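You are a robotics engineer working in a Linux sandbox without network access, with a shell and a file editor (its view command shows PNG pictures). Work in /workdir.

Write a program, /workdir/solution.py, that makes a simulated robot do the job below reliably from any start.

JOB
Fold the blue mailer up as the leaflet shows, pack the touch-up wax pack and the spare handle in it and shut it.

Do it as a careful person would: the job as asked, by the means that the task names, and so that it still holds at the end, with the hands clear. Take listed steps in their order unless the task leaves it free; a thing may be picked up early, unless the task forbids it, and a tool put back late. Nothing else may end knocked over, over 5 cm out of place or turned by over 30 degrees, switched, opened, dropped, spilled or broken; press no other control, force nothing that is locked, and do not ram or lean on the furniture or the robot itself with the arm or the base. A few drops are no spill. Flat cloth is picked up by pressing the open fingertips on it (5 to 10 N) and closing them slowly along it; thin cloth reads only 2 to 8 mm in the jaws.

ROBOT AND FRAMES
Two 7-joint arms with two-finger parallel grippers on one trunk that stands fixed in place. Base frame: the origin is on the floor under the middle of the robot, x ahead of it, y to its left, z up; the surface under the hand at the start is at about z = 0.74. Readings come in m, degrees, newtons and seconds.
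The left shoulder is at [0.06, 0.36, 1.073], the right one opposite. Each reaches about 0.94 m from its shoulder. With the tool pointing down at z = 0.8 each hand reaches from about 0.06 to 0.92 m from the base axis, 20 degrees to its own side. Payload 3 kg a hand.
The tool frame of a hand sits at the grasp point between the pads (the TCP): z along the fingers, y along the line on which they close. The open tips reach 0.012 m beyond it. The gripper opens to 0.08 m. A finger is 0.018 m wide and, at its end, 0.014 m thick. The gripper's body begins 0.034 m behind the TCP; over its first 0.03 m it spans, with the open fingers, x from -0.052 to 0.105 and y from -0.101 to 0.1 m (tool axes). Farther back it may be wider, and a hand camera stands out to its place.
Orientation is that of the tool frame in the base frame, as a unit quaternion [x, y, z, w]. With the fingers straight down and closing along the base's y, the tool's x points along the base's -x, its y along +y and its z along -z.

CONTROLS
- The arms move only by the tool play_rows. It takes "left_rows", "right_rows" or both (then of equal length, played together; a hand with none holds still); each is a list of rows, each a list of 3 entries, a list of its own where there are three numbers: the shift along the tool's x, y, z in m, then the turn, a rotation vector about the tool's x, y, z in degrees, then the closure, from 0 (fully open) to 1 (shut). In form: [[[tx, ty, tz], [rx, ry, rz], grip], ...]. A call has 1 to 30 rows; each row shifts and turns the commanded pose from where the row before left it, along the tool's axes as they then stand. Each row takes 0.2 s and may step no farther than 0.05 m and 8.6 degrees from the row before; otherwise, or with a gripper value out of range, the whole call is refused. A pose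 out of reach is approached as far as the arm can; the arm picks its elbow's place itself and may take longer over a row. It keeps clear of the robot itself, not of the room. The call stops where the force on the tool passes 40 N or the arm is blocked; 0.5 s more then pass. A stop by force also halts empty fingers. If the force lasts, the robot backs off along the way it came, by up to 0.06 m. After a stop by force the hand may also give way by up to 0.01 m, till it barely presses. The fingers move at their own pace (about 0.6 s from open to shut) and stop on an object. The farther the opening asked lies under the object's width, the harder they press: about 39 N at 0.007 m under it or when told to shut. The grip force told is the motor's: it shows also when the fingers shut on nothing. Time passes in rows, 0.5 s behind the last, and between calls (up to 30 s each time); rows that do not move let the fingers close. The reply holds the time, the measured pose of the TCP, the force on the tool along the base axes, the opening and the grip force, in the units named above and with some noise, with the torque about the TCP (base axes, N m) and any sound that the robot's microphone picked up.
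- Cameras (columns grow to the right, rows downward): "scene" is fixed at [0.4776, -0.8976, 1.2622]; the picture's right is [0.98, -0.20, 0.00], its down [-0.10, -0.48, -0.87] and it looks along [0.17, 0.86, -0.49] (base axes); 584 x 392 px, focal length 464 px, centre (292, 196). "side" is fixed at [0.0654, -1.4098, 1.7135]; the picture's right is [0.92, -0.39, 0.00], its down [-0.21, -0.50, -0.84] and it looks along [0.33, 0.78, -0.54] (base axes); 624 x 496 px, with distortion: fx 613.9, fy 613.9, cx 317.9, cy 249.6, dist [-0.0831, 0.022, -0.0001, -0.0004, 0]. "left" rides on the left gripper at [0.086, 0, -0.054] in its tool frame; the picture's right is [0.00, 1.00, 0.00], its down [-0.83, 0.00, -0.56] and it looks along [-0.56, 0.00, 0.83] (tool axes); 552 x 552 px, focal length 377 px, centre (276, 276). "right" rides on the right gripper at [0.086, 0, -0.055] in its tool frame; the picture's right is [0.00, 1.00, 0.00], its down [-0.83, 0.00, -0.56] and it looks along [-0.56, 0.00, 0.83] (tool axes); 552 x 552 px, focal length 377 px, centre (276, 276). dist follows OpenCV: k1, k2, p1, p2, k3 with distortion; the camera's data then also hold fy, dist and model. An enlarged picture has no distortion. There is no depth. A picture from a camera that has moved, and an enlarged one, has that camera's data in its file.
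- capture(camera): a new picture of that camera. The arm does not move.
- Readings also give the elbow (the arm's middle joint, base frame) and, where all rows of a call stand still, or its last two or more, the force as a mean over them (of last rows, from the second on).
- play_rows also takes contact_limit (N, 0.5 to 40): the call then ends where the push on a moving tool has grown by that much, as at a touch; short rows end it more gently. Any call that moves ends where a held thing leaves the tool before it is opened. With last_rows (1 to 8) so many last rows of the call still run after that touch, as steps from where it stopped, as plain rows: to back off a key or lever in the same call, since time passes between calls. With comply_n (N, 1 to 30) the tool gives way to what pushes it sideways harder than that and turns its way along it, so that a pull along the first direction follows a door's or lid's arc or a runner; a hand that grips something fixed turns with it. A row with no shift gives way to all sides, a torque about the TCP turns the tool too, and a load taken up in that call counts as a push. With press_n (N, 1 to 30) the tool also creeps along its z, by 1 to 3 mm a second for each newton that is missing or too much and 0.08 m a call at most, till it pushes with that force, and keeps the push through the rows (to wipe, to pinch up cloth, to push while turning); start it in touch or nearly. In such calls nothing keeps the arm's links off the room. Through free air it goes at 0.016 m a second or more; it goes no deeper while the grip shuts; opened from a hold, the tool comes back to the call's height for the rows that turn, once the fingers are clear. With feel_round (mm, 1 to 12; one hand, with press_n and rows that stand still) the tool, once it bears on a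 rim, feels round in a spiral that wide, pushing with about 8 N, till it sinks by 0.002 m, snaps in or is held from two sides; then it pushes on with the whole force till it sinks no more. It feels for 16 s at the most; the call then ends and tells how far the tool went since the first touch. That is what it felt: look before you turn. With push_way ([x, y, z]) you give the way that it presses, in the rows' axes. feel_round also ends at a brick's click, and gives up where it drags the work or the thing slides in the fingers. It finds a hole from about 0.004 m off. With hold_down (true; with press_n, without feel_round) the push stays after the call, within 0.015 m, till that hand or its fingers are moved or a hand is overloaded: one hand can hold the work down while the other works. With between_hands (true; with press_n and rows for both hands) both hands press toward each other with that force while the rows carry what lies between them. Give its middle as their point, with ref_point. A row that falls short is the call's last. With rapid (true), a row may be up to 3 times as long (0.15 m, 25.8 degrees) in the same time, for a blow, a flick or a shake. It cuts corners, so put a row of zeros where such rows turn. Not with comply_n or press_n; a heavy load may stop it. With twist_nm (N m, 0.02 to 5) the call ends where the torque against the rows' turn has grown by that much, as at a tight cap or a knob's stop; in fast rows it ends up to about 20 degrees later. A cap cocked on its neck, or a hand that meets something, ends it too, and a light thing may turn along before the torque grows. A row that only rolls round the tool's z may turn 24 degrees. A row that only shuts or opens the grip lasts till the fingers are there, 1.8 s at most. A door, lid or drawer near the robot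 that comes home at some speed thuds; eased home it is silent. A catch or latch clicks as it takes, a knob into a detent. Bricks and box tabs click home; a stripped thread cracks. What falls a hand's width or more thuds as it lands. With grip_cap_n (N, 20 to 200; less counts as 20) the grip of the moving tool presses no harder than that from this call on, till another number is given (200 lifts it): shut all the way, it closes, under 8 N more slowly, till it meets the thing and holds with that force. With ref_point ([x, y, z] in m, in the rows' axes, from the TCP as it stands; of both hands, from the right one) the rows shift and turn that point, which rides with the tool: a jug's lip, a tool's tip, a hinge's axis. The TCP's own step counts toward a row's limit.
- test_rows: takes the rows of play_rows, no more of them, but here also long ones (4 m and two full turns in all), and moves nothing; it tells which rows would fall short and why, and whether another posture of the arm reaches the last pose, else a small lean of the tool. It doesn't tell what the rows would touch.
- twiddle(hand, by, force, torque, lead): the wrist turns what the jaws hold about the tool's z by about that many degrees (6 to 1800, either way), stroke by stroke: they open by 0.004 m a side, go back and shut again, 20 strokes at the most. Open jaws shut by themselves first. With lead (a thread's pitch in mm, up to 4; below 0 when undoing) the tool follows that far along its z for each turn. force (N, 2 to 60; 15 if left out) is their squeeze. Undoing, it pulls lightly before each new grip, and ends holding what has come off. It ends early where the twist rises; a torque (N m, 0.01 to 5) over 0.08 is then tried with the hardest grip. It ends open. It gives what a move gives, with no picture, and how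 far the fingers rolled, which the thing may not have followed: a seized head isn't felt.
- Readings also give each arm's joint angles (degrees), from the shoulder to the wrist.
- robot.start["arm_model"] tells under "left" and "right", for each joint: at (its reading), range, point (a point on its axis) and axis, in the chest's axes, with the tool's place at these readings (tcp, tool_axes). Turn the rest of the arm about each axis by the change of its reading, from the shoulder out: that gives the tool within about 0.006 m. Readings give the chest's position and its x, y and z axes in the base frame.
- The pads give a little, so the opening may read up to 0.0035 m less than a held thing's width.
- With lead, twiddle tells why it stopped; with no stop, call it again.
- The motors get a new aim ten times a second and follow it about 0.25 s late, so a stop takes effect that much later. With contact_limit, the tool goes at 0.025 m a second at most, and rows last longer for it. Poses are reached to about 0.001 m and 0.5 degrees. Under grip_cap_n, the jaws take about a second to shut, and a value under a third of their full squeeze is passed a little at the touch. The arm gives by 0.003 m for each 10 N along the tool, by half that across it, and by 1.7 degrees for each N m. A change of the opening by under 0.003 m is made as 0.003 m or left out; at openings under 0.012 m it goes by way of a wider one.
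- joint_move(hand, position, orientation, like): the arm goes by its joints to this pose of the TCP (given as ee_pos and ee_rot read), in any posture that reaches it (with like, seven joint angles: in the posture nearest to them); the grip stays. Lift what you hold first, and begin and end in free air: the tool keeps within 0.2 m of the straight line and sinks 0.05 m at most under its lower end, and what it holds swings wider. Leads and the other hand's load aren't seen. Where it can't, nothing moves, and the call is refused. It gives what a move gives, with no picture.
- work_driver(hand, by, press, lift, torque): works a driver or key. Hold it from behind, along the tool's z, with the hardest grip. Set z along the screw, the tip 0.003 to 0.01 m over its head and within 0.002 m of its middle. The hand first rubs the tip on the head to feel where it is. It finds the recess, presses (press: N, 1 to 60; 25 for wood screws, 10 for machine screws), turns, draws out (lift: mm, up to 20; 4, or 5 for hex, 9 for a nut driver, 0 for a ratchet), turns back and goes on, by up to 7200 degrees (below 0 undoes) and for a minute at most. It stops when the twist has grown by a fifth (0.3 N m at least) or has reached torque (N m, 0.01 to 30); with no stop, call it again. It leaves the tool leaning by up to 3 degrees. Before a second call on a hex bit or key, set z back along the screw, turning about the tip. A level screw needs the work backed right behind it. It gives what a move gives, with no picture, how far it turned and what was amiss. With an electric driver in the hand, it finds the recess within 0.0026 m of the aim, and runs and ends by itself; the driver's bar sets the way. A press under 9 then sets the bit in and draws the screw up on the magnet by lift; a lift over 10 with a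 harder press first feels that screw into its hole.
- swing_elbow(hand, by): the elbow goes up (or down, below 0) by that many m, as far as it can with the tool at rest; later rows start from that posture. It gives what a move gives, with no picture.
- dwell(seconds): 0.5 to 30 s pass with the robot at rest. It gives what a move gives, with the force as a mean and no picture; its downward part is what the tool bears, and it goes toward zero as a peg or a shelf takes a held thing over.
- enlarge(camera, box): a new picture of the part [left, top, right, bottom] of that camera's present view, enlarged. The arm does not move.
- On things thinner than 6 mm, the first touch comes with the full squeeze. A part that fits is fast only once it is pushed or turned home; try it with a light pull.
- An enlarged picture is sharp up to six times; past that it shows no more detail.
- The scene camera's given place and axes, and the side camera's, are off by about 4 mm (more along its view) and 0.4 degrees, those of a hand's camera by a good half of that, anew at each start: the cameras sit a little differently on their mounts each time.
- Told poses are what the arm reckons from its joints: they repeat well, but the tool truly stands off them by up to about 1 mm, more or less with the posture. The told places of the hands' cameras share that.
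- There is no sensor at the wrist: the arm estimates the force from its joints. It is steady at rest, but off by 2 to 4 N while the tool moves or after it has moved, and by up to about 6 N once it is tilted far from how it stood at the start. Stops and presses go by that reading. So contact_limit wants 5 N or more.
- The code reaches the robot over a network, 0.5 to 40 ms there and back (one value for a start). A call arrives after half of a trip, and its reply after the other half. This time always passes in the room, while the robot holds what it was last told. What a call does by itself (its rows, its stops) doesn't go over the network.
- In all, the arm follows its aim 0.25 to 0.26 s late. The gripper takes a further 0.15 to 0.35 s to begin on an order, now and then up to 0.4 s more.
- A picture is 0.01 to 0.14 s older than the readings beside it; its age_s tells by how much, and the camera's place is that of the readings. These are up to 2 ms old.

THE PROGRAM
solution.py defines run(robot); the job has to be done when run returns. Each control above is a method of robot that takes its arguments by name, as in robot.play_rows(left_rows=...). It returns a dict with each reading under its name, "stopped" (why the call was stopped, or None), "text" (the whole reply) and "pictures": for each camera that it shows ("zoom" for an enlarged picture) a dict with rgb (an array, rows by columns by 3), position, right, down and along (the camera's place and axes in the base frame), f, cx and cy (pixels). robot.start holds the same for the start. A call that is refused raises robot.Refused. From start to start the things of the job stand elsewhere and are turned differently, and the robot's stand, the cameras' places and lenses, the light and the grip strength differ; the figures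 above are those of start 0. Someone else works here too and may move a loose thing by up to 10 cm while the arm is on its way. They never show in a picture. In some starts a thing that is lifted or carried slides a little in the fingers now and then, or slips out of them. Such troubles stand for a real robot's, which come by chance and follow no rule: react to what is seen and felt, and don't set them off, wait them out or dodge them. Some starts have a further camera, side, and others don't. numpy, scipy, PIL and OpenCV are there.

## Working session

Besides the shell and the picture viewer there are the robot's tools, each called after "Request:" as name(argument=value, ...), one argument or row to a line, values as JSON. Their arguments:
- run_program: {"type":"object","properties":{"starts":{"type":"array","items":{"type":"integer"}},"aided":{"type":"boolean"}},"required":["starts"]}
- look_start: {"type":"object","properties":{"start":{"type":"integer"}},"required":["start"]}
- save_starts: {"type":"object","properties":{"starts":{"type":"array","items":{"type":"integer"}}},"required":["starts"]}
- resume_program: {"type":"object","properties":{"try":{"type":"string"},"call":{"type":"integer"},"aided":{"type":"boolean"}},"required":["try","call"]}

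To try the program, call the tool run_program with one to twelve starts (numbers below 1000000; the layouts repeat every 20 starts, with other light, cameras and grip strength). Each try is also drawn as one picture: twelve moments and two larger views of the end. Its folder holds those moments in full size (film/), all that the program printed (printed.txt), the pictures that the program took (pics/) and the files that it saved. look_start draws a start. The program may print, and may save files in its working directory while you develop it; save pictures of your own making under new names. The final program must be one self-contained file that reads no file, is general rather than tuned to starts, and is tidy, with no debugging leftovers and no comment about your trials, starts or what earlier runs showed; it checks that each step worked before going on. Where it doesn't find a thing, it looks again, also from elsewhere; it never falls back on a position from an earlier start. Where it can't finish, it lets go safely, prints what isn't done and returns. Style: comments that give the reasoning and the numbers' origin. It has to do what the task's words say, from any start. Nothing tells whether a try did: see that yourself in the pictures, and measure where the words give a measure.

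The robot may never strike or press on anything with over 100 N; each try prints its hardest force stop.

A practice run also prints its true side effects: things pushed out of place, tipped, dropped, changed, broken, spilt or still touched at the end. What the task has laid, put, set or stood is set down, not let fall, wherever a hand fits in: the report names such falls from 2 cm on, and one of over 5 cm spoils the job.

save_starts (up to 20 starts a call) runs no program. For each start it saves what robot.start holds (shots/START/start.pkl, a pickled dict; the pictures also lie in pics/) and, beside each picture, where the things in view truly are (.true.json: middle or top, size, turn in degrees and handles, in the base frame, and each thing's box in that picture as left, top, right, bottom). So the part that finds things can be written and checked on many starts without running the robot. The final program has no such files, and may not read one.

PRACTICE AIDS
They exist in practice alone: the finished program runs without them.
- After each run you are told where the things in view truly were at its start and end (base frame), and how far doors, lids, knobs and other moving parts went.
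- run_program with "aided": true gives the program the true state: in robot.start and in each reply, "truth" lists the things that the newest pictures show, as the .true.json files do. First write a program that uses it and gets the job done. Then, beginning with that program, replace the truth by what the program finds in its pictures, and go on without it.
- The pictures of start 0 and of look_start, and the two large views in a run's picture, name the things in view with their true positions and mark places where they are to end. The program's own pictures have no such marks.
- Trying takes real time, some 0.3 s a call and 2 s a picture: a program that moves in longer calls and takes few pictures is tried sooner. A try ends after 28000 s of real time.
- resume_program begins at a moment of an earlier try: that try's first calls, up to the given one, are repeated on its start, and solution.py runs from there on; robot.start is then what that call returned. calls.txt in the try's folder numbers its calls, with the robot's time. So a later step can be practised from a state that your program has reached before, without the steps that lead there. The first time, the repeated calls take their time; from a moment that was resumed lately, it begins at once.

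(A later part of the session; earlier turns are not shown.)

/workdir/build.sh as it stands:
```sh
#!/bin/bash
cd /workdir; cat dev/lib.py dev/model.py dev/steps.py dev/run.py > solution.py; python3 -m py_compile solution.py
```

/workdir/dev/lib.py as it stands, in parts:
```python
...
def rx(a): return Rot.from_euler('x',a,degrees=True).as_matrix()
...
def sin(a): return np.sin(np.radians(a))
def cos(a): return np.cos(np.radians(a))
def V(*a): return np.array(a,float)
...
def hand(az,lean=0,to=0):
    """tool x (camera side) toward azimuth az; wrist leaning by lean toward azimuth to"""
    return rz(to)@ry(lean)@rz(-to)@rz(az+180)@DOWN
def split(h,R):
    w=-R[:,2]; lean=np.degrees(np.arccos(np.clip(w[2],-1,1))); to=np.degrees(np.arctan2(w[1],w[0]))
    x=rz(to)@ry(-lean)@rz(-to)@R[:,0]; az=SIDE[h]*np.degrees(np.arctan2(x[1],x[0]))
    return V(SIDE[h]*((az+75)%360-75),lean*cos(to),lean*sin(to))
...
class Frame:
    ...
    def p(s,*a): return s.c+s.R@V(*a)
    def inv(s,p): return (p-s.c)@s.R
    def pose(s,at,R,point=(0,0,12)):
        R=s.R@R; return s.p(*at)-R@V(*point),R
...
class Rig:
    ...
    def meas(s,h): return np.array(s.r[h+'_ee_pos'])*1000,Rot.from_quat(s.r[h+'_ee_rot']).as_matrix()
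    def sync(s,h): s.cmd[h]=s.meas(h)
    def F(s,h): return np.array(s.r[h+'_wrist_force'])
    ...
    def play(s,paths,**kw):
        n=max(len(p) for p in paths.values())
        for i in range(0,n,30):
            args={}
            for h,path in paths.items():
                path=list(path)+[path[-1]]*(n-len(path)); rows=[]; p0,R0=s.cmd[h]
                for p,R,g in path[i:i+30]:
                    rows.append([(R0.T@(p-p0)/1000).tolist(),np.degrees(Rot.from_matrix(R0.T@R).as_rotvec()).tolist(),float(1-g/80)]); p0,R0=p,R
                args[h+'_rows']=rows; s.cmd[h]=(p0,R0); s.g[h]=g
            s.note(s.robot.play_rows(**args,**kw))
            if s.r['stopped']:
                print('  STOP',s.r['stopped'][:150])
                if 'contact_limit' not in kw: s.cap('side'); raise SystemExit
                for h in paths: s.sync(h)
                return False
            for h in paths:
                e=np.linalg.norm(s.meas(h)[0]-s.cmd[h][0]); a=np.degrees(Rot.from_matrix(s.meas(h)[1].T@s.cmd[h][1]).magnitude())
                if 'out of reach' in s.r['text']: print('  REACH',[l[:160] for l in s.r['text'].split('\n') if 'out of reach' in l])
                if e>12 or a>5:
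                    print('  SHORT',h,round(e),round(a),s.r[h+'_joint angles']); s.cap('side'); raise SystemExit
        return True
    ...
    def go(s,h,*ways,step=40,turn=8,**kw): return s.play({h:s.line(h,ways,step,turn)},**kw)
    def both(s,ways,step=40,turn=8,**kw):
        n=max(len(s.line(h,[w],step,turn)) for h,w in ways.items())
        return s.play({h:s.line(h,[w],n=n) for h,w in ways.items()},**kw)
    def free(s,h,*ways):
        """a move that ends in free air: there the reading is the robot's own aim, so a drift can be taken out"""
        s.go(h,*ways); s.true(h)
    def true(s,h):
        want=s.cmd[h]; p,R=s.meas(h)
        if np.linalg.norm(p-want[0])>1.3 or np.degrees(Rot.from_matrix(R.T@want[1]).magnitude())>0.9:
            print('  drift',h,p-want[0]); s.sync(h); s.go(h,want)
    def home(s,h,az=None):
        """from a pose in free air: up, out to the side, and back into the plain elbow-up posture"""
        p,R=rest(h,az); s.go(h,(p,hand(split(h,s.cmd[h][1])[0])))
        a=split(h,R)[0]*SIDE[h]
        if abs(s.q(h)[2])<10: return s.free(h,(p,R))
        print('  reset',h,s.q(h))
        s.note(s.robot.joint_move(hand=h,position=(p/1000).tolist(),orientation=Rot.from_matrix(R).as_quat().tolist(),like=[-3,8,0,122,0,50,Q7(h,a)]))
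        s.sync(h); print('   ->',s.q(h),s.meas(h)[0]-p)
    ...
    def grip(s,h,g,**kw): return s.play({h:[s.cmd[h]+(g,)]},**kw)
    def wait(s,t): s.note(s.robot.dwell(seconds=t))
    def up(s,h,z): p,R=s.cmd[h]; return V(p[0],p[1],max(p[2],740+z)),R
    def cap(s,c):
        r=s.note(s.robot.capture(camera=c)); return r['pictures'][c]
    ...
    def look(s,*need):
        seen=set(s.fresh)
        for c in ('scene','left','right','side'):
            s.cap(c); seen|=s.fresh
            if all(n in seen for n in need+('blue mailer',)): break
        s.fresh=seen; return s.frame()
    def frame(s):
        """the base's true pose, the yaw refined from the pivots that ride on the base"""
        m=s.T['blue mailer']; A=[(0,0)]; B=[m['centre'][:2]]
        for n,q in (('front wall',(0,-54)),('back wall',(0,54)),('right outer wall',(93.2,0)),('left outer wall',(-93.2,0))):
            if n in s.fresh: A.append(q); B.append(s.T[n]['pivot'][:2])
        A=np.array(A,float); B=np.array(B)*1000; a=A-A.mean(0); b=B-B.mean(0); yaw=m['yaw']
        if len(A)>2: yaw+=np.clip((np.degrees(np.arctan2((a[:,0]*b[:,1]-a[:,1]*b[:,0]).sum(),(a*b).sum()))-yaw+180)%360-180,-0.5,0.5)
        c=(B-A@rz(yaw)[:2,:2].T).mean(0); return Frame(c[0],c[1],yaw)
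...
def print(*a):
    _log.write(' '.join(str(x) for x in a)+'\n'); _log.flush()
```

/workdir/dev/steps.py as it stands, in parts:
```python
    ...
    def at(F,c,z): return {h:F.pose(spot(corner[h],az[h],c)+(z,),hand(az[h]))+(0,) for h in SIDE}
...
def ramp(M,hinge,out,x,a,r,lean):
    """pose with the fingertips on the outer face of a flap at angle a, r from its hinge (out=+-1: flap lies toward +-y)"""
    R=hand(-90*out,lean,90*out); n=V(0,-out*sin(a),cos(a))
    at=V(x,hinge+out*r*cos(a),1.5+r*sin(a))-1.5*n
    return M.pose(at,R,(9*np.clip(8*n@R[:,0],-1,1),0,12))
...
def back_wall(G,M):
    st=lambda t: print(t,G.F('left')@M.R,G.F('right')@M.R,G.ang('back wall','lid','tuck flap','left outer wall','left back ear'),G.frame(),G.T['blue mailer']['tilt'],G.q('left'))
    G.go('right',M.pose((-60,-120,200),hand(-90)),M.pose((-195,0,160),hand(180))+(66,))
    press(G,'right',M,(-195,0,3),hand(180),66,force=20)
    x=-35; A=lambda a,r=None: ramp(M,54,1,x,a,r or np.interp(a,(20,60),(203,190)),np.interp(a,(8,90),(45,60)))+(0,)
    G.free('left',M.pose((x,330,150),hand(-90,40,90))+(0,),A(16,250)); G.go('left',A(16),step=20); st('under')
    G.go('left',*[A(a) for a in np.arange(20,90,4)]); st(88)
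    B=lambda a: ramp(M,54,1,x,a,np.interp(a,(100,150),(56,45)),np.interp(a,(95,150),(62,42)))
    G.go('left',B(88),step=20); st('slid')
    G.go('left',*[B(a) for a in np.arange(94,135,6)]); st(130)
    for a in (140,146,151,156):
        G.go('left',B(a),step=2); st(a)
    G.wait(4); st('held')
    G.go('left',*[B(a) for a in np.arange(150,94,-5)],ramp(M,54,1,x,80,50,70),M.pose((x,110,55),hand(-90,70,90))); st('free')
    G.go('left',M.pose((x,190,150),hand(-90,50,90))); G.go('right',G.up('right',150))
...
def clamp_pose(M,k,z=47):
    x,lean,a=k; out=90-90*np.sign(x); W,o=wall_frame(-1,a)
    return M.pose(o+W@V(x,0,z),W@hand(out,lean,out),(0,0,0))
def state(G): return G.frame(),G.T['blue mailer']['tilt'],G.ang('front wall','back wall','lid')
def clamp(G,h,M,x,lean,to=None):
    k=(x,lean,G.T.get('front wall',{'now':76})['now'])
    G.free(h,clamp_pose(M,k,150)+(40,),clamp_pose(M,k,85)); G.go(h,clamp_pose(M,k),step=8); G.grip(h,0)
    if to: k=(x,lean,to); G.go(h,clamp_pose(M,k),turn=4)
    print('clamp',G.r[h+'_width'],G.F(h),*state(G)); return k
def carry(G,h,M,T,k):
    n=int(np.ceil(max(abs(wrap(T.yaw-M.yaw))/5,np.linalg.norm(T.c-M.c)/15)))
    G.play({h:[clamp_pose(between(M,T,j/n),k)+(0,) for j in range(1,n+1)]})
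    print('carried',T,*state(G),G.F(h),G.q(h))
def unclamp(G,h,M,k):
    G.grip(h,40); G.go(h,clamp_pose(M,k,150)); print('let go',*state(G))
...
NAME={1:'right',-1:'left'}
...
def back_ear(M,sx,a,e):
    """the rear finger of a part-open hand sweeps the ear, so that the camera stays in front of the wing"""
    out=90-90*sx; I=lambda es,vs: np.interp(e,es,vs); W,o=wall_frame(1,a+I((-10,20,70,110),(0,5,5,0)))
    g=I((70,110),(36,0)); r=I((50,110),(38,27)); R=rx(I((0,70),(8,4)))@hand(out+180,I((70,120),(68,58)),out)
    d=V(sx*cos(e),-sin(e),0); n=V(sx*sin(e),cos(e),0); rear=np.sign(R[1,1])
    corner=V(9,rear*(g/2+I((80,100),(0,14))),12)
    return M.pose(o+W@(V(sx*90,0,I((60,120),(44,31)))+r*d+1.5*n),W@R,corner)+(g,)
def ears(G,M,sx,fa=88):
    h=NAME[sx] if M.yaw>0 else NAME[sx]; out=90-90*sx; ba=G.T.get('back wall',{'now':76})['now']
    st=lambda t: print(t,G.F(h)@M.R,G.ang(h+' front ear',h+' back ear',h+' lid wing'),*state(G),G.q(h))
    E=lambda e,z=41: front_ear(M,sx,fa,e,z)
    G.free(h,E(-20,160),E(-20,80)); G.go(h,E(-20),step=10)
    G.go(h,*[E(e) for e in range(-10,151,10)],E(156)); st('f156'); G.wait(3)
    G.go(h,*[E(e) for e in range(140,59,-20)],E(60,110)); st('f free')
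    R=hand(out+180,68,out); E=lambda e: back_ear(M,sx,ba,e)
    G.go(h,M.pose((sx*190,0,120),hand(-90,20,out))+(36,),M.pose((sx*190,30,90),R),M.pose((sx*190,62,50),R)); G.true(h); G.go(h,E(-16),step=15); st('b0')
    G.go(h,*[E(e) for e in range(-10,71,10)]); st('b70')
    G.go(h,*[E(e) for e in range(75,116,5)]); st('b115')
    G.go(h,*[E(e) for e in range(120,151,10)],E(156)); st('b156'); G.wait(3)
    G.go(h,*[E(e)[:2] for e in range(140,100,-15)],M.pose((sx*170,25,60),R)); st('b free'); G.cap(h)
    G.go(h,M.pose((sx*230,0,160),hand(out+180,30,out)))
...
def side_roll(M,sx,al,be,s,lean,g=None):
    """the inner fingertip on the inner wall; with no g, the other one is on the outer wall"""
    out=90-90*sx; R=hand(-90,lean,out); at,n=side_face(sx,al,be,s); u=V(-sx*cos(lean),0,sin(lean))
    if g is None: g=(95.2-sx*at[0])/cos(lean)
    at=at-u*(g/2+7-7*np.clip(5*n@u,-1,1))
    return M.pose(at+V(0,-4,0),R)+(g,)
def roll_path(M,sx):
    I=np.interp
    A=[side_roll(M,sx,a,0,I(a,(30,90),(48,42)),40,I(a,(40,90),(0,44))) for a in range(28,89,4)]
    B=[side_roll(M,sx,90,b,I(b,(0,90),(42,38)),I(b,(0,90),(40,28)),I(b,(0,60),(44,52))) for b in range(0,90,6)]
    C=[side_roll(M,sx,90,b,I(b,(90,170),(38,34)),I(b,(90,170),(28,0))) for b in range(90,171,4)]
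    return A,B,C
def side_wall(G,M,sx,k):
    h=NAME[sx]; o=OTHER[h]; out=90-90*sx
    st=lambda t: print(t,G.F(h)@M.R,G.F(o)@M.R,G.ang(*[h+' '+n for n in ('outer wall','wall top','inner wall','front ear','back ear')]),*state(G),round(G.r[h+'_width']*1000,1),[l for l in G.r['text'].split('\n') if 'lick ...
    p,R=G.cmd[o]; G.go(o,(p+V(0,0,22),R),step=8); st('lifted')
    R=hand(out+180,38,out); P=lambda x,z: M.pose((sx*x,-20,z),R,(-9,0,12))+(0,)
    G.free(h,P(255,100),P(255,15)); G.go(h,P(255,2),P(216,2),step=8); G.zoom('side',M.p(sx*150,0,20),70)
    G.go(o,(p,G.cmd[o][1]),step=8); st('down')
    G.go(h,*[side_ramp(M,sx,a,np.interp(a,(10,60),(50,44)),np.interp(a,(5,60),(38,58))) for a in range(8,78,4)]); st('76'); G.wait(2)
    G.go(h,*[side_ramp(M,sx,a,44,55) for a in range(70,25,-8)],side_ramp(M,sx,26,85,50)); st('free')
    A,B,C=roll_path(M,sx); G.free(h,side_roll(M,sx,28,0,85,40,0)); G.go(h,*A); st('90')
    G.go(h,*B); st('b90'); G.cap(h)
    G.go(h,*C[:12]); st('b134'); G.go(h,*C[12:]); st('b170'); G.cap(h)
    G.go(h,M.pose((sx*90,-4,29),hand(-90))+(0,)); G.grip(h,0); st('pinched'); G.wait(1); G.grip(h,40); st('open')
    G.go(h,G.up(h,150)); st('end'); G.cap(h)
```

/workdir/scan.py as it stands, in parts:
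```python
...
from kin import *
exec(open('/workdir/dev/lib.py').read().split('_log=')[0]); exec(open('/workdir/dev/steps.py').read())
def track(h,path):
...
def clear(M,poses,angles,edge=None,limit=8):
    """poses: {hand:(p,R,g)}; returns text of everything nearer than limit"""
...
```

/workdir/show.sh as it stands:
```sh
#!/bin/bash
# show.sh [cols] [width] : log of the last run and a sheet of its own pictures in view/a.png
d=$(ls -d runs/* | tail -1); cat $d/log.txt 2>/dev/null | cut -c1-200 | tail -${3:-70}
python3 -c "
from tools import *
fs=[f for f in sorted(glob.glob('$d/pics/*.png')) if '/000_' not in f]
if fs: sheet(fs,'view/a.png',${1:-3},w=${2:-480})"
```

```bash
cd /workdir
python3 - <<'E'
s=open('dev/steps.py').read()
s=s.replace("B=lambda a: ramp(M,54,1,x,a,np.interp(a,(100,150),(56,45)),np.interp(a,(95,150),(62,42)))","x=-12; B=lambda a: ramp(M,54,1,x,a,np.interp(a,(100,150),(54,51)),np.interp(a,(95,150),(62,38)))")
s=s.replace("for a in (140,146,151,156):\n        G.go('left',B(a),step=2); st(a)","for a in (140,148,154,160):\n        G.go('left',B(a),step=1.5); G.wait(1); st(a); print(M.inv(G.meas('left')[0])-M.inv(G.cmd['left'][0]))")
s=s.replace("np.arange(150,94,-5)","np.arange(154,94,-5)")
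s=s.replace("g=I((70,110),(36,0))","g=I((-40,0,70,110),(78,36,36,0))")
s=s.replace("hand(-90,20,out))+(36,),M.pose((sx*190,30,90),R),M.pose((sx*190,62,50),R)); G.true(h); G.go(h,E(-16),step=15); st('b0')","hand(-90,20,out))+(78,),M.pose((sx*190,30,90),R),M.pose((sx*190,45,55),R)); G.true(h); G.go(h,E(-42),step=15); st('b0')")
s=s.replace("range(-10,71,10)]); st('b70')","range(-35,71,7)]); st('b70')")
s=s.replace("    A,B,C=roll_path(M,sx); G.free(h,","    nudge(G,M,sx); A,B,C=roll_path(M,sx); G.free(h,M.pose((sx*230,0,120),hand(-90,40,out)),")
s+='''def nudge(G,M,sx):
    h=NAME[sx]; out=90-90*sx; R=hand(out+180,60,out); P=lambda x,y: M.pose((sx*x,y,122),R)+(78,)
    G.go(h,M.pose((sx*230,0,122),R)+(78,),P(160,56),P(120,56)); G.go(h,P(120,-4),step=10); print('nudge',*state(G))
    G.go(h,P(120,45),step=5); G.go(h,P(170,45),M.pose((sx*230,0,122),R)+(0,)); print('nudged',*state(G))
'''
open('dev/steps.py','w').write(s)
E
cat > dev/run.py <<'E'
def run(robot):
    G=Rig(robot); G.cap('side'); M=G.frame()
    back_wall(G,M); G.home('left',180); G.cap('side'); M=G.frame(); print(*state(G))
    G.go('right',M.pose((-120,-170,180),hand(-90)),M.pose((35,-120,180),hand(0))); print(*state(G))
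    E=Frame(640,0,-90)
    k=clamp(G,'right',M,35,0); carry(G,'right',M,E,k); unclamp(G,'right',E,k); G.cap('side'); M=G.frame()
    k=clamp(G,'right',M,62,25,88); M=G.frame(); ears(G,M,-1); unclamp(G,'right',M,k); G.home('right',-180); M=G.look()
    k=clamp(G,'left',M,-62,25,88); M=G.frame(); ears(G,M,1); M=G.look()
    side_wall(G,M,1,k); G.home('right',-180)
E
./build.sh
cat > /tmp/c.py <<'E'
import sys; sys.path.insert(0,'/workdir')
from scan import *
M=Frame(640,0,-90)
for e in (-42,-28,-14,0,30):
    ang={'front':89,'back':86,'lid':4,('front ear',-1):80,('back ear',-1):max(e,-28)}
    print(e,clear(M,{'left':back_ear(M,-1,86,e)},ang,490,9))
R=hand(180,60,0)
for b,y in ((78,56),(88,56),(100,-4)):
    ang={'front':89,'back':b,'lid':4,('front ear',1):80,('back ear',1):80,('outer',1):38}
    print(b,clear(M,{'right':M.pose((120,y,122),R)+(78,),'left':clamp_pose(M,(-62,25,88))+(3,)},ang,490,12))
E
python3 /tmp/c.py
```

```text
-42 l.f-/back ear- 2; l.box/inner- 1; l.box/TABLE 4
-28 l.f-/back ear- -1; l.box/inner- 2; l.box/TABLE 5
-14 l.f-/back ear- -1; l.box/inner- 3; l.box/TABLE 6
0 l.f-/back ear- -1; l.box/inner- 4; l.box/TABLE 7
30 l.f-/back ear- -1; l.box/inner- 2; l.box/TABLE 5
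78 l.f+/front -1; l.f+/front ear- 10; l.f-/front 1; l.f-/front ear- 10; l.body/front 9; l.body/front ear- 11; L.box-R.f- 156
88 l.f+/front -1; l.f+/front ear- 10; l.f-/front 1; l.f-/front ear- 10; l.body/front 9; l.body/lid 9; l.body/front ear- 11; l.body/wing- 9; L.box-R.f- 156
100 r.f+/wing+ 3; l.f+/front -1; l.f+/front ear- 10; l.f-/front 1; l.f-/front ear- 10; l.body/front 9; l.body/lid -1; l.body/tuck 6; l.body/front ear- 11; l.body/wing- -1; L.box-R.f- 150
```

```bash
cd /workdir && python3 - <<'E'
s=open('dev/steps.py').read()
s=s.replace("R=rx(I((0,70),(8,4)))@hand(out+180,I((70,120),(68,58)),out)","R=rx(4)@hand(out+180,I((70,120),(62,58)),out)")
s=s.replace("R=hand(out+180,68,out)","R=hand(out+180,62,out)").replace("P(120,-4)","P(120,4)")
open('dev/steps.py','w').write(s)
E
./build.sh
cat > /tmp/c.py <<'E'
import sys; sys.path.insert(0,'/workdir')
from scan import *
M=Frame(640,0,-90)
for e in (-42,0,30,60,75,90,110,156):
    ang={'front':89,'back':86+np.interp(e,(-10,20,70,110),(0,5,5,0)),'lid':4,('front ear',-1):80,('back ear',-1):max(e,-28)}
    print(e,clear(M,{'left':back_ear(M,-1,86,e)},ang,490,9))
E
python3 /tmp/c.py
```

```text
-42 l.f-/back ear- 2; l.cam/wing- -1
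0 l.f-/back ear- -0
30 l.f-/back ear- 0
60 l.f-/back ear- 0
75 l.f+/front ear- 1; l.f-/back ear- -0
90 l.f+/front ear- -1; l.f+/back ear- 5; l.f-/back ear- -0
110 l.f+/front ear- 2; l.f+/back ear- 5; l.f-/back ear- -0
156 l.f+/front ear- 8; l.f-/back 1; l.f-/back ear- -0; l.body/front ear- 7; l.body/wing- 2; l.box/outer- 8
```

Request:
resume_program(
  try="027_start19",
  call=50,
  aided=true,
)

```text
start 19: the program ran to its end; ended at 306 s after 114 calls; force stops 0; side effects: spares box front is still touched; picture: runs/033_start19/film.png
truly, at the start (base frame, m): blue mailer middle [0.681, -0.153, 0.741], turned 5.0 degrees; touch-up wax pack middle [0.759, -0.361, 0.749], turned -13.0 degrees; blue mailer inside top [0.681, -0.149, 0.743], turned 5.0 degrees; spare handle middle [0.811, 0.333, 0.749], turned 105.0 degrees; blue mailer tuck flap middle [0.658, 0.093, 0.741], turned to -0.0 degrees (shut 90.0, open 0.0); blue mailer lid middle [0.665, 0.014, 0.741], turned to -0.0 degrees (shut 90.0, open 0.0); blue mailer left front ear middle [0.576, -0.246, 0.741], turned to -0.0 degrees (shut 90.0, open 0.0); blue mailer right lid wing middle [0.769, 0.024, 0.741], turned to 0.0 degrees (shut 90.0, open 0.0); blue mailer left lid wing middle [0.561, 0.004, 0.741], turned to 0.0 degrees (shut 90.0, open 0.0); blue mailer left wall top middle [0.524, -0.168, 0.741], turned to -0.0 degrees (shut 90.0, open 0.0); blue mailer left inner wall middle [0.491, -0.171, 0.741], turned to -0.0 degrees (shut 90.0, open 0.0); blue mailer front wall middle [0.689, -0.237, 0.741], turned to 0.0 degrees (shut 90.0, open 0.0); blue mailer left outer wall middle [0.558, -0.164, 0.741], turned to -0.0 degrees (shut 90.0, open 0.0); blue mailer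 back wall middle [0.673, -0.068, 0.741], turned to -0.0 degrees (shut 90.0, open 0.0); blue mailer right back ear middle [0.786, -0.059, 0.741], turned to 0.0 degrees (shut 90.0, open 0.0); blue mailer left back ear middle [0.56, -0.081, 0.741], turned to 0.0 degrees (shut 90.0, open 0.0)
truly, at the end (base frame, m): blue mailer middle [0.64, 0.001, 0.742], turned -90.0 degrees; touch-up wax pack middle [0.759, -0.361, 0.749], turned -13.0 degrees; blue mailer inside top [0.644, 0.001, 0.743], turned -90.0 degrees; spare handle middle [0.811, 0.333, 0.749], turned 105.0 degrees; blue mailer left front ear middle [0.609, 0.093, 0.771], turned to 83.8 degrees (shut 90.0, open 0.0); blue mailer front wall middle [0.586, 0.0, 0.772], turned to 88.1 degrees (shut 90.0, open 0.0); blue mailer left outer wall middle [0.64, 0.125, 0.742], turned to 0.2 degrees (shut 90.0, open 0.0); blue mailer left back ear middle [0.673, 0.094, 0.773], turned to 81.5 degrees (shut 90.0, open 0.0); blue mailer left wall top middle [0.639, 0.159, 0.742], turned to 0.2 degrees (shut 90.0, open 0.0); blue mailer back wall middle [0.698, 0.001, 0.772], turned to 84.1 degrees (shut 90.0, open 0.0); blue mailer left lid wing middle [0.701, 0.106, 0.855], turned to 0.0 degrees (shut 90.0, open 0.0); blue mailer left inner wall middle [0.639, 0.192, 0.742], turned to 0.3 degrees (shut 90.0, open 0.0); blue mailer lid middle [0.702, 0.001, 0.855], turned to 4.6 degrees (shut 90.0, open 0.0); blue mailer right front ear middle [0.61, -0.091, 0.772], turned to 85.4 degrees (shut 90.0, open 0.0); blue mailer right back ear middle [0.674, -0.091, 0.773], turned to 85.6 degrees (shut 90.0, open 0.0); blue mailer right inner wall middle [0.641, -0.105, 0.813], turned to 38.7 degrees (shut 90.0, open 0.0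)
truly, parts that move: blue mailer tuck flap turns from 90 (shut) to 0 (open) degrees: -0 at the start, -0 to 1.3 on the way, 0.8 at the end; blue mailer lid turns from 90 (shut) to 0 (open) degrees: -0 at the start, -0 to 13.2 on the way, 4.6 at the end; blue mailer left front ear turns from 90 (shut) to 0 (open) degrees: -0 at the start, -0.2 to 147.6 on the way, 83.8 at the end; blue mailer right lid wing turns from 90 (shut) to 0 (open) degrees: 0 at the start, 0 to 3.5 on the way, 1.5 at the end; blue mailer left lid wing turns from 90 (shut) to 0 (open) degrees: 0 at the start, 0 to 0 on the way, 0 at the end; blue mailer left wall top turns from 90 (shut) to 0 (open) degrees: -0 at the start, -0.3 to 0.2 on the way, 0.2 at the end; blue mailer left inner wall turns from 90 (shut) to 0 (open) degrees: -0 at the start, -0.1 to 0.3 on the way, 0.3 at the end; blue mailer front wall turns from 90 (shut) to 0 (open) degrees: 0 at the start, 0 to 88.5 on the way, 88.1 at the end
```

```bash
cd /workdir && ./show.sh 3 400 | sed 's/\[[-0-9, ]*\]$//' | grep -v drift
```

```text
press 8.5 [-7.2 -3.6 20.5] 1.0 
under [ 1.1 -0.8 -1.8] [-7.5 -1.6 20.5] bw=18 l=3 tf=1 low=-0 lbe=0 (706.0 -99.9 9.4) 0 
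88 [-0.6 -0.5 -1.7] [-7.2 -2.5 20.8] bw=78 l=13 tf=1 low=-0 lbe=0 (706.3 -101.0 9.2) 0 
slid [-0.6  1.6 -1.6] [-7.  -2.2 21.1] bw=83 l=4 tf=1 low=0 lbe=0 (706.5 -101.9 8.8) 0 
130 [ 0.3  2.5 -1.6] [-4.3 -0.9 18.9] bw=125 l=4 tf=1? low=-0 lbe=0 (707.4 -103.6 8.2) 0 
140 [-1.7  2.5 -0.9] [-4.8 -2.  19.6] bw=135 l=4 tf=1 low=0 lbe=-1 (707.3 -104.0 8.0) 0 
[ 0.2  1.4 -0.5]
148 [0.  4.7 0.7] [-2.6 -2.7 18.9] bw=139 l=4 tf=1 low=0 lbe=-6 (709.1 -109.0 6.8) 0 
[1.4 2.1 0.5]
154 [-0.3  4.2  6. ] [-2.  -3.  18.6] bw=142 l=4 tf=1 low=0 lbe=-13 (709.6 -110.3 6.7) 0 
[1.7 1.5 2.7]
160 [-2.9  6.2 10.5] [-1.6 -2.9 18.3] bw=146 l=4 tf=1? low=0 lbe=-21 (709.6 -110.6 6.5) 0 
[1.6 2.2 5.6]
held [-2.1  4.8  9.2] [-1.7 -2.7 18.4] bw=147 l=4 tf=1? low=0 lbe=-25 (709.6 -110.6 6.5) 0 
free [ 0.7 -1.8 -1.3] [-2.4 -2.9 19. ] bw=87 l=4 tf=1 low=0 lbe=-10 (709.4 -109.6 6.6) 0 
(708.6 -109.0 6.8) 0 fw=76 bw=87 l=4
(708.6 -109.0 6.8) 0 fw=76 bw=87 l=4
clamp 0.0029 [0.1 0.3 0.2] (708.6 -108.2 6.8) 0 fw=76 bw=86 l=4
carried (640.0 0.0 -90.0) (639.8 0.6 -89.6) 0 fw=75 bw=84 l=4 [0.9 0.7 1.6] 
let go (639.9 0.5 -89.8) 0 fw=75 bw=84 l=4
clamp 0.0029 [-0.2  0.1  1.3] (639.8 1.6 -89.6) 0 fw=88 bw=83 l=4
f156 [-2.   1.4 -1.5] lfe=148 lbe=-10 llw=0 (639.8 1.2 -89.6) 0 fw=87 bw=82 l=4? 
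f free [ 0.3 -0.5 -0.1] lfe=84 lbe=-10 llw=0 (639.8 1.4 -89.6) 0 fw=88 bw=82 l=4? 
b0 [ 0.6  2.1 -1.4] lfe=84 lbe=-10 llw=0 (640.0 1.4 -89.5) 0 fw=88 bw=81 l=4? 
b70 [-1.3  2.2 -0.1] lfe=84 lbe=65 llw=0 (639.8 1.2 -89.8) 0 fw=88 bw=93 l=4? 
b115 [-0.2  0.8 -1.2] lfe=84 lbe=110 llw=0 (640.8 0.6 -90.4) 0 fw=87 bw=84 l=4? 
b156 [-1.  -0.1  0.2] lfe=84 lbe=144 llw=0 (641.0 0.4 -90.5) 0 fw=87 bw=78 l=4 
b free [ 0.6  1.7 -1.3] lfe=84 lbe=82 llw=0 (640.0 1.2 -90.0) 0 fw=88 bw=78 l=4? 
let go (640.0 1.1 -90.0) 0 fw=76 bw=78 l=4
  reset right 
   -> [2, 7, -5, 121, 1, 52, -3] [-0.4  0.1  0.6]
clamp 0.0029 [-0.6 -1.7  0.6] (640.8 1.4 -89.6) 0 fw=88 bw=78 l=4
f156 [ 1.6  1.  -0.2] rfe=150 rbe=-10 rlw=0 (640.0 0.8 -90.0) 0 fw=88 bw=78 l=4? 
f free [-0.3  1.1 -1.1] rfe=85 rbe=-10 rlw=0 (640.2 0.6 -89.6) 0 fw=88 bw=78 l=4? 
b0 [-1.5 -1.1  1. ] rfe=85 rbe=-10 rlw=0 (640.2 1.0 -89.8) 0 fw=88 bw=78 l=4? 
b70 [1.2 1.1 0.5] rfe=85 rbe=64 rlw=0 (640.2 1.0 -89.8) 0 fw=88 bw=93 l=4? 
b115 [ 0.6 -1.1  1.2] rfe=85 rbe=114 rlw=0 (641.2 1.6 -89.2) 0 fw=88 bw=83 l=4? 
b156 [ 0.3 -1.2  2.4] rfe=85 rbe=152 rlw=0 (641.8 1.8 -89.0) 0 fw=88 bw=78 l=4? 
b free [-1.6  0.1  2.4] rfe=85 rbe=86 rlw=0 (640.8 1.0 -89.8) 0 fw=88 bw=76 l=4? 
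lifted [-1.7  0.2 -0.5] [ 1.4 -0.1 -1.4] row=0? rwt=-0? riw=-0 rfe=85 rbe=86? (639.1 1.5 -89.7) 11 fw=77 bw=76 l=4 0.0 
down [1.1 0.7 0.3] [-0.4  1.6  1.7] row=10 rwt=6 riw=5 rfe=85 rbe=86 (640.8 2.0 -89.0) 0 fw=88 bw=76 l=4? 0.0 
76 [-0.3  0.3  0.1] [-0.3  1.2  0.2] row=74 rwt=8 riw=8 rfe=88 rbe=86 (640.0 1.6 -89.5) 0 fw=88 bw=76 l=4? 0.0 
free [-1.4  0.2  0.7] [ 0.7  0.5 -0.2] row=38 rwt=1 riw=1 rfe=85 rbe=86? (640.2 1.0 -89.8) 0 fw=88 bw=76 l=4? 0.0 
nudge (639.8 0.8 -89.8) 0 fw=88 bw=92 l=4?
nudged (640.0 0.9 -90.0) 0 fw=88 bw=86 l=5
90 [0.4 0.3 1.2] [ 0.7  0.5 -1. ] row=84 rwt=5 riw=4 rfe=89 rbe=88 (640.8 1.4 -89.6) 0 fw=88 bw=84 l=5? 42.2 
b90 [0.  1.  2.2] [ 0.2  1.  -1.6] row=90 rwt=68 riw=12 rfe=90 rbe=90 (641.0 1.4 -89.4) 0 fw=88 bw=84 l=5 52.0 
b134 [-0.4  1.   5.1] [ 0.2  0.7 -1.1] row=90 rwt=93 riw=37 rfe=90 rbe=90 (640.2 1.0 -89.8) 0 fw=88 bw=84 l=5? 34.6 
b170 [-3.1 -0.2  5.3] [ 2.4  0.4 -0.7] row=90 rwt=96 riw=65 rfe=90 rbe=90 (640.0 0.2 -90.0) 0 fw=88 bw=85 l=5? 19.7 
pinched [-5.5  0.4  7.6] [ 3.4  0.7 -0.7] row=89 rwt=94 riw=68 rfe=89 rbe=89 (640.0 0.0 -90.0) 0 fw=88 bw=85 l=5? 19.0 
open [-2.2  1.4  0.7] [ 1.1  0.5 -0.8] row=88 rwt=87 riw=60 rfe=89 rbe=89 (640.0 0.6 -89.9) 0 fw=88 bw=85 l=5? 39.8 
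end [-0.3  1.4 -0.7] [ 1.1  1.2 -0.4] row=88? rwt=54 riw=39 rfe=85 rbe=86 (640.0 0.9 -90.0) 0 fw=88 bw=85? l=5 39.7 
  reset right 
   -> [1, 7, -5, 121, 0, 52, -3] [-0.1  0.   0. ]
```

```bash
cd /workdir
tail -22 runs/033_start19/calls.txt | tr '\n' ';'
python3 - <<'E'
s=open('dev/steps.py').read()
s=s.replace("if g is None: g=(95.2-sx*at[0])/cos(lean)","if g is None: g=(95.2+20*max(0,-sin(lean))-sx*at[0])/cos(lean)")
s=s.replace("    C=[side_roll(M,sx,90,b,I(b,(90,170),(38,34)),I(b,(90,170),(28,0))) for b in range(90,171,4)]\n    return A,B,C",
"""    C=[side_roll(M,sx,90,b,I(b,(90,156),(38,42)),I(b,(90,150),(28,-12))) for b in range(90,157,3)]
    return A,B,C
def pinch(M,sx,g,lean,z):
    u=V(-sx*cos(lean),0,sin(lean))
    return M.pose(V(sx*(95.2-20*sin(lean)),-4,z)+u*max(g,9.7)/2,hand(-90,lean,90-90*sx))+(g,)
def side_end(G,M,sx,st):
    h=NAME[sx]; A,B,C=roll_path(M,sx)
    G.go(h,*C); st('b156')
    for g,l,z in ((28,-12,31.5),(24,-12,31.3),(20,-12,31),(16,-11,30.5),(12,-6,28),(0,0,25.5)):
        G.go(h,pinch(M,sx,g,l,z),step=1.5); st(g)
    G.grip(h,0); st('pinched'); G.cap(h); G.grip(h,30); st('open')
    G.go(h,G.up(h,150)); st('end'); G.cap(h)
def side_log(G,M,sx):
    h=NAME[sx]; o=OTHER[h]
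    return lambda t: print(t,G.F(h)@M.R,G.F(o)@M.R,G.ang(*[h+' '+n for n in ('outer wall','wall top','inner wall')]),*state(G),round(G.r[h+'_width']*1000,1),round(G.r[h+'_gripper_force']),[l for l in G.r['text'].split('\\n') if 'lick' in l or 'ound' in l])""")
a=s.index("    st=lambda t: print(t,G.F(h)@M.R,G.F(o)@M.R,G.ang(*[h+' '+n for n in ('outer wall','wall top','inner wall','front ear'"); b=s.index('\n',a)
s=s[:a]+"    st=side_log(G,M,sx)"+s[b:]
a=s.index("    G.go(h,*C[:12])"); b=s.index('def nudge')
s=s[:a]+"    side_end(G,M,sx,st)\n"+s[b:]
open('dev/steps.py','w').write(s)
E
cat > dev/run.py <<'E'
def run(robot):
    G=Rig(robot); M=Frame(640.2,1.0,-89.8); G.cap('right'); G.g['right']=52
    side_end(G,M,1,side_log(G,M,1))
E
./build.sh
```

```text
143 267.3 s play_rows;144 269.8 s dwell;145 272.0 s play_rows;146 273.9 s play_rows;147 275.6 s play_rows;148 277.9 s play_rows;149 279.8 s play_rows;150 283.5 s play_rows;151 287.3 s play_rows;152 290.8 s play_rows;153 290.9 s capture;154 293.8 s play_rows;155 296.2 s play_rows;156 296.2 s capture;157 297.4 s play_rows;158 298.2 s play_rows;159 299.7 s dwell;160 301.7 s play_rows;161 302.8 s play_rows;162 302.9 s capture;163 305.2 s play_rows;164 306.4 s joint_move;
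```

Request:
resume_program(
  try="033_start19",
  call=153,
  aided=true,
)

```text
start 19: the program ran to its end; ended at 301 s after 7 calls; force stops 0; side effects: spares box front is still touched; spares box right side is still touched; spares box right inner is still touched; picture: runs/034_start19/film.png
truly, at the start (base frame, m): blue mailer middle [0.681, -0.153, 0.741], turned 5.0 degrees; touch-up wax pack middle [0.759, -0.361, 0.749], turned -13.0 degrees; blue mailer inside top [0.681, -0.149, 0.743], turned 5.0 degrees; spare handle middle [0.811, 0.333, 0.749], turned 105.0 degrees; blue mailer tuck flap middle [0.658, 0.093, 0.741], turned to -0.0 degrees (shut 90.0, open 0.0); blue mailer lid middle [0.665, 0.014, 0.741], turned to -0.0 degrees (shut 90.0, open 0.0); blue mailer left front ear middle [0.576, -0.246, 0.741], turned to -0.0 degrees (shut 90.0, open 0.0); blue mailer right lid wing middle [0.769, 0.024, 0.741], turned to 0.0 degrees (shut 90.0, open 0.0); blue mailer left lid wing middle [0.561, 0.004, 0.741], turned to 0.0 degrees (shut 90.0, open 0.0); blue mailer left wall top middle [0.524, -0.168, 0.741], turned to -0.0 degrees (shut 90.0, open 0.0); blue mailer left inner wall middle [0.491, -0.171, 0.741], turned to -0.0 degrees (shut 90.0, open 0.0); blue mailer front wall middle [0.689, -0.237, 0.741], turned to 0.0 degrees (shut 90.0, open 0.0); blue mailer left outer wall middle [0.558, -0.164, 0.741], turned to -0.0 degrees (shut 90.0, open 0.0); blue mailer back wall middle [0.673, -0.068, 0.741], turned to -0.0 degrees (shut 90.0, open 0.0); blue mailer right back ear middle [0.786, -0.059, 0.741], turned to 0.0 degrees (shut 90.0, open 0.0); blue mailer left back ear middle [0.56, -0.081, 0.741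], turned to 0.0 degrees (shut 90.0, open 0.0)
truly, at the end (base frame, m): blue mailer middle [0.64, 0.001, 0.742], turned -90.0 degrees; touch-up wax pack middle [0.759, -0.361, 0.749], turned -13.0 degrees; blue mailer inside top [0.644, 0.001, 0.743], turned -90.0 degrees; spare handle middle [0.811, 0.333, 0.749], turned 105.0 degrees; blue mailer right inner wall middle [0.64, -0.084, 0.775], turned to 105.1 degrees (shut 90.0, open 0.0); blue mailer right outer wall middle [0.64, -0.093, 0.772], turned to 89.6 degrees (shut 90.0, open 0.0); blue mailer right wall top middle [0.64, -0.09, 0.804], turned to 70.2 degrees (shut 90.0, open 0.0); blue mailer right front ear middle [0.609, -0.09, 0.771], turned to 89.5 degrees (shut 90.0, open 0.0); blue mailer left front ear middle [0.609, 0.093, 0.771], turned to 83.8 degrees (shut 90.0, open 0.0); blue mailer front wall middle [0.585, 0.001, 0.772], turned to 88.3 degrees (shut 90.0, open 0.0); blue mailer left back ear middle [0.673, 0.094, 0.772], turned to 81.5 degrees (shut 90.0, open 0.0); blue mailer left outer wall middle [0.64, 0.125, 0.742], turned to 0.2 degrees (shut 90.0, open 0.0); blue mailer right lid wing middle [0.698, -0.104, 0.855], turned to 1.5 degrees (shut 90.0, open 0.0); blue mailer back wall middle [0.696, 0.001, 0.772], turned to 85.5 degrees (shut 90.0, open 0.0); blue mailer left wall top middle [0.64, 0.159, 0.742], turned to 0.2 degrees (shut 90.0, open 0.0); blue mailer lid middle [0.699, 0.001, 0.855], turned to 4.5 degrees (shut 90.0, open 0.0)
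truly, parts that move: blue mailer tuck flap turns from 90 (shut) to 0 (open) degrees: -0 at the start, -0 to 1.3 on the way, 0.8 at the end; blue mailer lid turns from 90 (shut) to 0 (open) degrees: -0 at the start, -0 to 13.2 on the way, 4.5 at the end; blue mailer left front ear turns from 90 (shut) to 0 (open) degrees: -0 at the start, -0.2 to 147.6 on the way, 83.8 at the end; blue mailer right lid wing turns from 90 (shut) to 0 (open) degrees: 0 at the start, 0 to 3.5 on the way, 1.5 at the end; blue mailer left lid wing turns from 90 (shut) to 0 (open) degrees: 0 at the start, 0 to 0 on the way, 0 at the end; blue mailer left wall top turns from 90 (shut) to 0 (open) degrees: -0 at the start, -0.3 to 0.2 on the way, 0.2 at the end; blue mailer left inner wall turns from 90 (shut) to 0 (open) degrees: -0 at the start, -0.1 to 0.3 on the way, 0.3 at the end; blue mailer front wall turns from 90 (shut) to 0 (open) degrees: 0 at the start, 0 to 88.5 on the way, 88.3 at the end
```

```bash
cd /workdir && ./show.sh 4 360 | grep -v drift
```

```text
b156 [-1.3  1.1  3.3] [0.1 0.3 0.1] row=90 rwt=96 riw=59 (640.0 1.0 -90.0) 0 fw=88 bw=85 l=5? 30.4 1 []
28 [-1.7  0.6  1.7] [ 1.2  0.8 -0.9] row=90 rwt=97 riw=62 (640.0 0.6 -89.9) 0 fw=88 bw=86 l=5? 27.7 0 []
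24 [-1.6  0.   2.5] [ 2.1  0.9 -0.9] row=89 rwt=95 riw=67 (640.0 0.4 -89.9) 0 fw=88 bw=86 l=5? 25.8 7 []
20 [-2.8  0.8  1.1] [ 3.8  1.2 -1.2] row=90 rwt=81 riw=86 (640.0 0.0 -90.0) 0 fw=88 bw=86 l=5? 21.8 7 []
  STOP stopped in row 2 (right hand): the held thing left the tool; the commanded pose is now the measured one
```

```bash
cd /workdir && python3 - <<'E'
s=open('dev/lib.py').read()
s=s.replace("""                if 'contact_limit' not in kw: s.cap""","""                if 'left the tool' in s.r['stopped']:
                    for h in paths: s.sync(h)
                    return s.both({h:p[-1] for h,p in paths.items()},step=3)
                if 'contact_limit' not in kw: s.cap""")
open('dev/lib.py','w').write(s)
s=open('dev/steps.py').read()
s=s.replace("(12,-6,28),(0,0,25.5)):","(13,-5,28),(0,0,25.5),(0,0,23.5),(0,0,22)):")
s=s.replace("G.grip(h,0); st('pinched'); G.cap(h); G.grip(h,30)","G.cap(h); G.grip(h,30)")
open('dev/steps.py','w').write(s)
E
./build.sh
```

```text
(no output)
```

Request:
resume_program(
  try="033_start19",
  call=153,
  aided=true,
)

```text
start 19: the program ran to its end; ended at 310 s after 14 calls; force stops 0; side effects: spares box front is still touched; picture: runs/035_start19/film.png
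truly, at the start (base frame, m): blue mailer middle [0.681, -0.153, 0.741], turned 5.0 degrees; touch-up wax pack middle [0.759, -0.361, 0.749], turned -13.0 degrees; blue mailer inside top [0.681, -0.149, 0.743], turned 5.0 degrees; spare handle middle [0.811, 0.333, 0.749], turned 105.0 degrees; blue mailer tuck flap middle [0.658, 0.093, 0.741], turned to -0.0 degrees (shut 90.0, open 0.0); blue mailer lid middle [0.665, 0.014, 0.741], turned to -0.0 degrees (shut 90.0, open 0.0); blue mailer left front ear middle [0.576, -0.246, 0.741], turned to -0.0 degrees (shut 90.0, open 0.0); blue mailer right lid wing middle [0.769, 0.024, 0.741], turned to 0.0 degrees (shut 90.0, open 0.0); blue mailer left lid wing middle [0.561, 0.004, 0.741], turned to 0.0 degrees (shut 90.0, open 0.0); blue mailer left wall top middle [0.524, -0.168, 0.741], turned to -0.0 degrees (shut 90.0, open 0.0); blue mailer left inner wall middle [0.491, -0.171, 0.741], turned to -0.0 degrees (shut 90.0, open 0.0); blue mailer front wall middle [0.689, -0.237, 0.741], turned to 0.0 degrees (shut 90.0, open 0.0); blue mailer left outer wall middle [0.558, -0.164, 0.741], turned to -0.0 degrees (shut 90.0, open 0.0); blue mailer back wall middle [0.673, -0.068, 0.741], turned to -0.0 degrees (shut 90.0, open 0.0); blue mailer right back ear middle [0.786, -0.059, 0.741], turned to 0.0 degrees (shut 90.0, open 0.0); blue mailer left back ear middle [0.56, -0.081, 0.741], turned to 0.0 degrees (shut 90.0, open 0.0)
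truly, at the end (base frame, m): blue mailer middle [0.64, 0.001, 0.742], turned -90.0 degrees; touch-up wax pack middle [0.759, -0.361, 0.749], turned -13.0 degrees; blue mailer inside top [0.644, 0.001, 0.743], turned -90.0 degrees; spare handle middle [0.811, 0.333, 0.749], turned 105.0 degrees; blue mailer left front ear middle [0.609, 0.093, 0.771], turned to 83.8 degrees (shut 90.0, open 0.0); blue mailer front wall middle [0.585, 0.001, 0.772], turned to 88.2 degrees (shut 90.0, open 0.0); blue mailer right lid wing middle [0.699, -0.103, 0.856], turned to 1.5 degrees (shut 90.0, open 0.0); blue mailer right inner wall middle [0.641, -0.099, 0.803], turned to 64.2 degrees (shut 90.0, open 0.0); blue mailer left outer wall middle [0.64, 0.125, 0.742], turned to 0.5 degrees (shut 90.0, open 0.0); blue mailer left back ear middle [0.673, 0.095, 0.772], turned to 81.4 degrees (shut 90.0, open 0.0); blue mailer right wall top middle [0.641, -0.129, 0.794], turned to 52.4 degrees (shut 90.0, open 0.0); blue mailer lid middle [0.699, 0.002, 0.855], turned to 4.5 degrees (shut 90.0, open 0.0); blue mailer left wall top middle [0.639, 0.159, 0.742], turned to 0.2 degrees (shut 90.0, open 0.0); blue mailer tuck flap middle [0.699, 0.002, 0.934], turned to 0.8 degrees (shut 90.0, open 0.0); blue mailer right front ear middle [0.61, -0.091, 0.772], turned to 85.4 degrees (shut 90.0, open 0.0); blue mailer right back ear middle [0.674, -0.09, 0.773], turned to 85.6 degrees (shut 90.0, open 0.0)
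truly, parts that move: blue mailer tuck flap turns from 90 (shut) to 0 (open) degrees: -0 at the start, -0 to 0.8 on the way, 0.8 at the end; blue mailer lid turns from 90 (shut) to 0 (open) degrees: -0 at the start, -0 to 4.7 on the way, 4.5 at the end; blue mailer left front ear turns from 90 (shut) to 0 (open) degrees: -0 at the start, -0 to 83.8 on the way, 83.8 at the end; blue mailer right lid wing turns from 90 (shut) to 0 (open) degrees: 0 at the start, 0 to 1.5 on the way, 1.5 at the end; blue mailer left lid wing turns from 90 (shut) to 0 (open) degrees: 0 at the start, 0 to 0 on the way, 0 at the end; blue mailer left wall top turns from 90 (shut) to 0 (open) degrees: -0 at the start, -0 to 0.2 on the way, 0.2 at the end; blue mailer left inner wall turns from 90 (shut) to 0 (open) degrees: -0 at the start, -0 to -0 on the way, -0 at the end; blue mailer front wall turns from 90 (shut) to 0 (open) degrees: 0 at the start, 0 to 88.3 on the way, 88.2 at the end
```

```bash
cd /workdir && ./show.sh 4 360 | grep -v drift
```

```text
b156 [-1.3  1.2  3.1] [ 0.8  0.5 -0.1] row=90 rwt=96 riw=59 (640.0 1.0 -90.0) 0 fw=88 bw=85 l=5? 30.5 0 []
28 [-1.7  0.4  1.6] [ 1.8  0.5 -1.2] row=90 rwt=98 riw=62 (640.0 0.6 -89.9) 0 fw=88 bw=86 l=5? 28.4 1 []
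24 [-2.   1.3  0.3] [ 2.7 -0.  -0.3] row=89 rwt=93 riw=69 (640.0 0.2 -90.0) 0 fw=88 bw=86 l=5? 25.6 5 []
20 [-2.8  1.   0.9] [ 3.4  0.6 -0.4] row=90 rwt=81 riw=85 (640.0 0.0 -90.0) 0 fw=88 bw=86 l=5? 22.2 8 []
16 [-2.  -2.   2.4] [ 4.1  1.4 -0.7] row=90 rwt=71 riw=102 (640.2 0.4 -89.6) 0 fw=88 bw=86 l=5? 16.9 4 []
13 [-2.3 -0.4  3.5] [2.9 0.8 0.2] row=90 rwt=70 riw=106 (640.0 0.8 -90.0) 0 fw=88 bw=86 l=5? 13.4 6 []
0 [-2.  -1.3  7.4] [ 1.7  0.2 -0.4] row=90 rwt=67 riw=113 (640.2 1.0 -89.8) 0 fw=88 bw=86 l=5? 9.2 22 []
0 [-1.4 -0.7 11.2] [ 1.4  0.6 -0.4] row=90 rwt=67 riw=113 (640.2 1.0 -89.8) 0 fw=88 bw=86 l=5? 9.2 22 []
0 [-0.3 -3.8 15.8] [ 1.7  0.7 -0.8] row=90 rwt=67 riw=113 (640.2 1.0 -89.8) 0 fw=88 bw=86 l=5? 9.2 22 []
open [-1.6  0.5  1.3] [ 1.8  0.5 -0.9] row=89 rwt=69 riw=95 (640.2 1.0 -89.8) 0 fw=88 bw=86 l=5? 30.4 0 []
end [-0.1  0.4 -0.7] [ 0.4 -0.4 -0.7] row=89? rwt=52 riw=64 (640.0 0.9 -90.0) 0 fw=88 bw=86? l=4 30.2 0 []
```

```bash
cd /workdir && tail -16 runs/035_start19/calls.txt | tr '\n' ';'; ls runs/035_start19/pics; python3 - <<'E'
import cv2,glob,numpy as np
a=cv2.imread('runs/031_start19/pics/183_right.png')[230:400,420:552]
b=cv2.imread('runs/031_start19/pics/193_right.png')[180:380,250:400]
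c=cv2.imread('runs/031_start19/pics/167_right.png')[60:110,170:320]
c=np.clip(c.astype(float)*3,0,255).astype('u1')
f=sorted(glob.glob('runs/035_start19/pics/*right.png'))[-2]
d=np.clip(cv2.imread(f)[160:460,200:380].astype(float)*1.6,0,255).astype('u1')
R=lambda i: cv2.resize(i,(int(i.shape[1]*500/i.shape[0]),500),interpolation=cv2.INTER_CUBIC)
cv2.imwrite('view/b.png',np.hstack([R(a),R(b),R(d)]))
E
cat > dev/run.py <<'E'
def run(robot):
    G=Rig(robot); M=Frame(640.2,1.0,-89.8); G.cap('right'); G.g['right']=13.4; h='right'; st=side_log(G,M,1)
    G.go(h,pinch(M,1,9.7,0,24),step=1.5); G.wait(1); st('loose')
    for z in (22,20.5,19,17.5,16,14.5,13,11.5,10):
        G.go(h,pinch(M,1,9.7,0,z),step=1.5); st(z); print(M.inv(G.meas(h)[0]))
        if G.F(h)[2]>30: break
    G.cap(h); G.go(h,pinch(M,1,9.7,0,21),step=3); G.grip(h,30); st('open'); G.go(h,G.up(h,150)); st('end'); G.cap(h)
E
./build.sh
```

```text
152 290.8 s play_rows;153 290.9 s capture;154 290.9 s capture;155 296.6 s play_rows;156 298.0 s play_rows;157 299.5 s play_rows;158 300.9 s play_rows;159 302.4 s play_rows;160 303.7 s play_rows;161 305.1 s play_rows;162 306.1 s play_rows;163 306.8 s play_rows;164 306.8 s capture;165 308.8 s play_rows;166 309.9 s play_rows;167 310.0 s capture;194_right.json
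194_right.png
195_right.json
195_right.png
206_right.json
206_right.png
209_right.json
209_right.png
```

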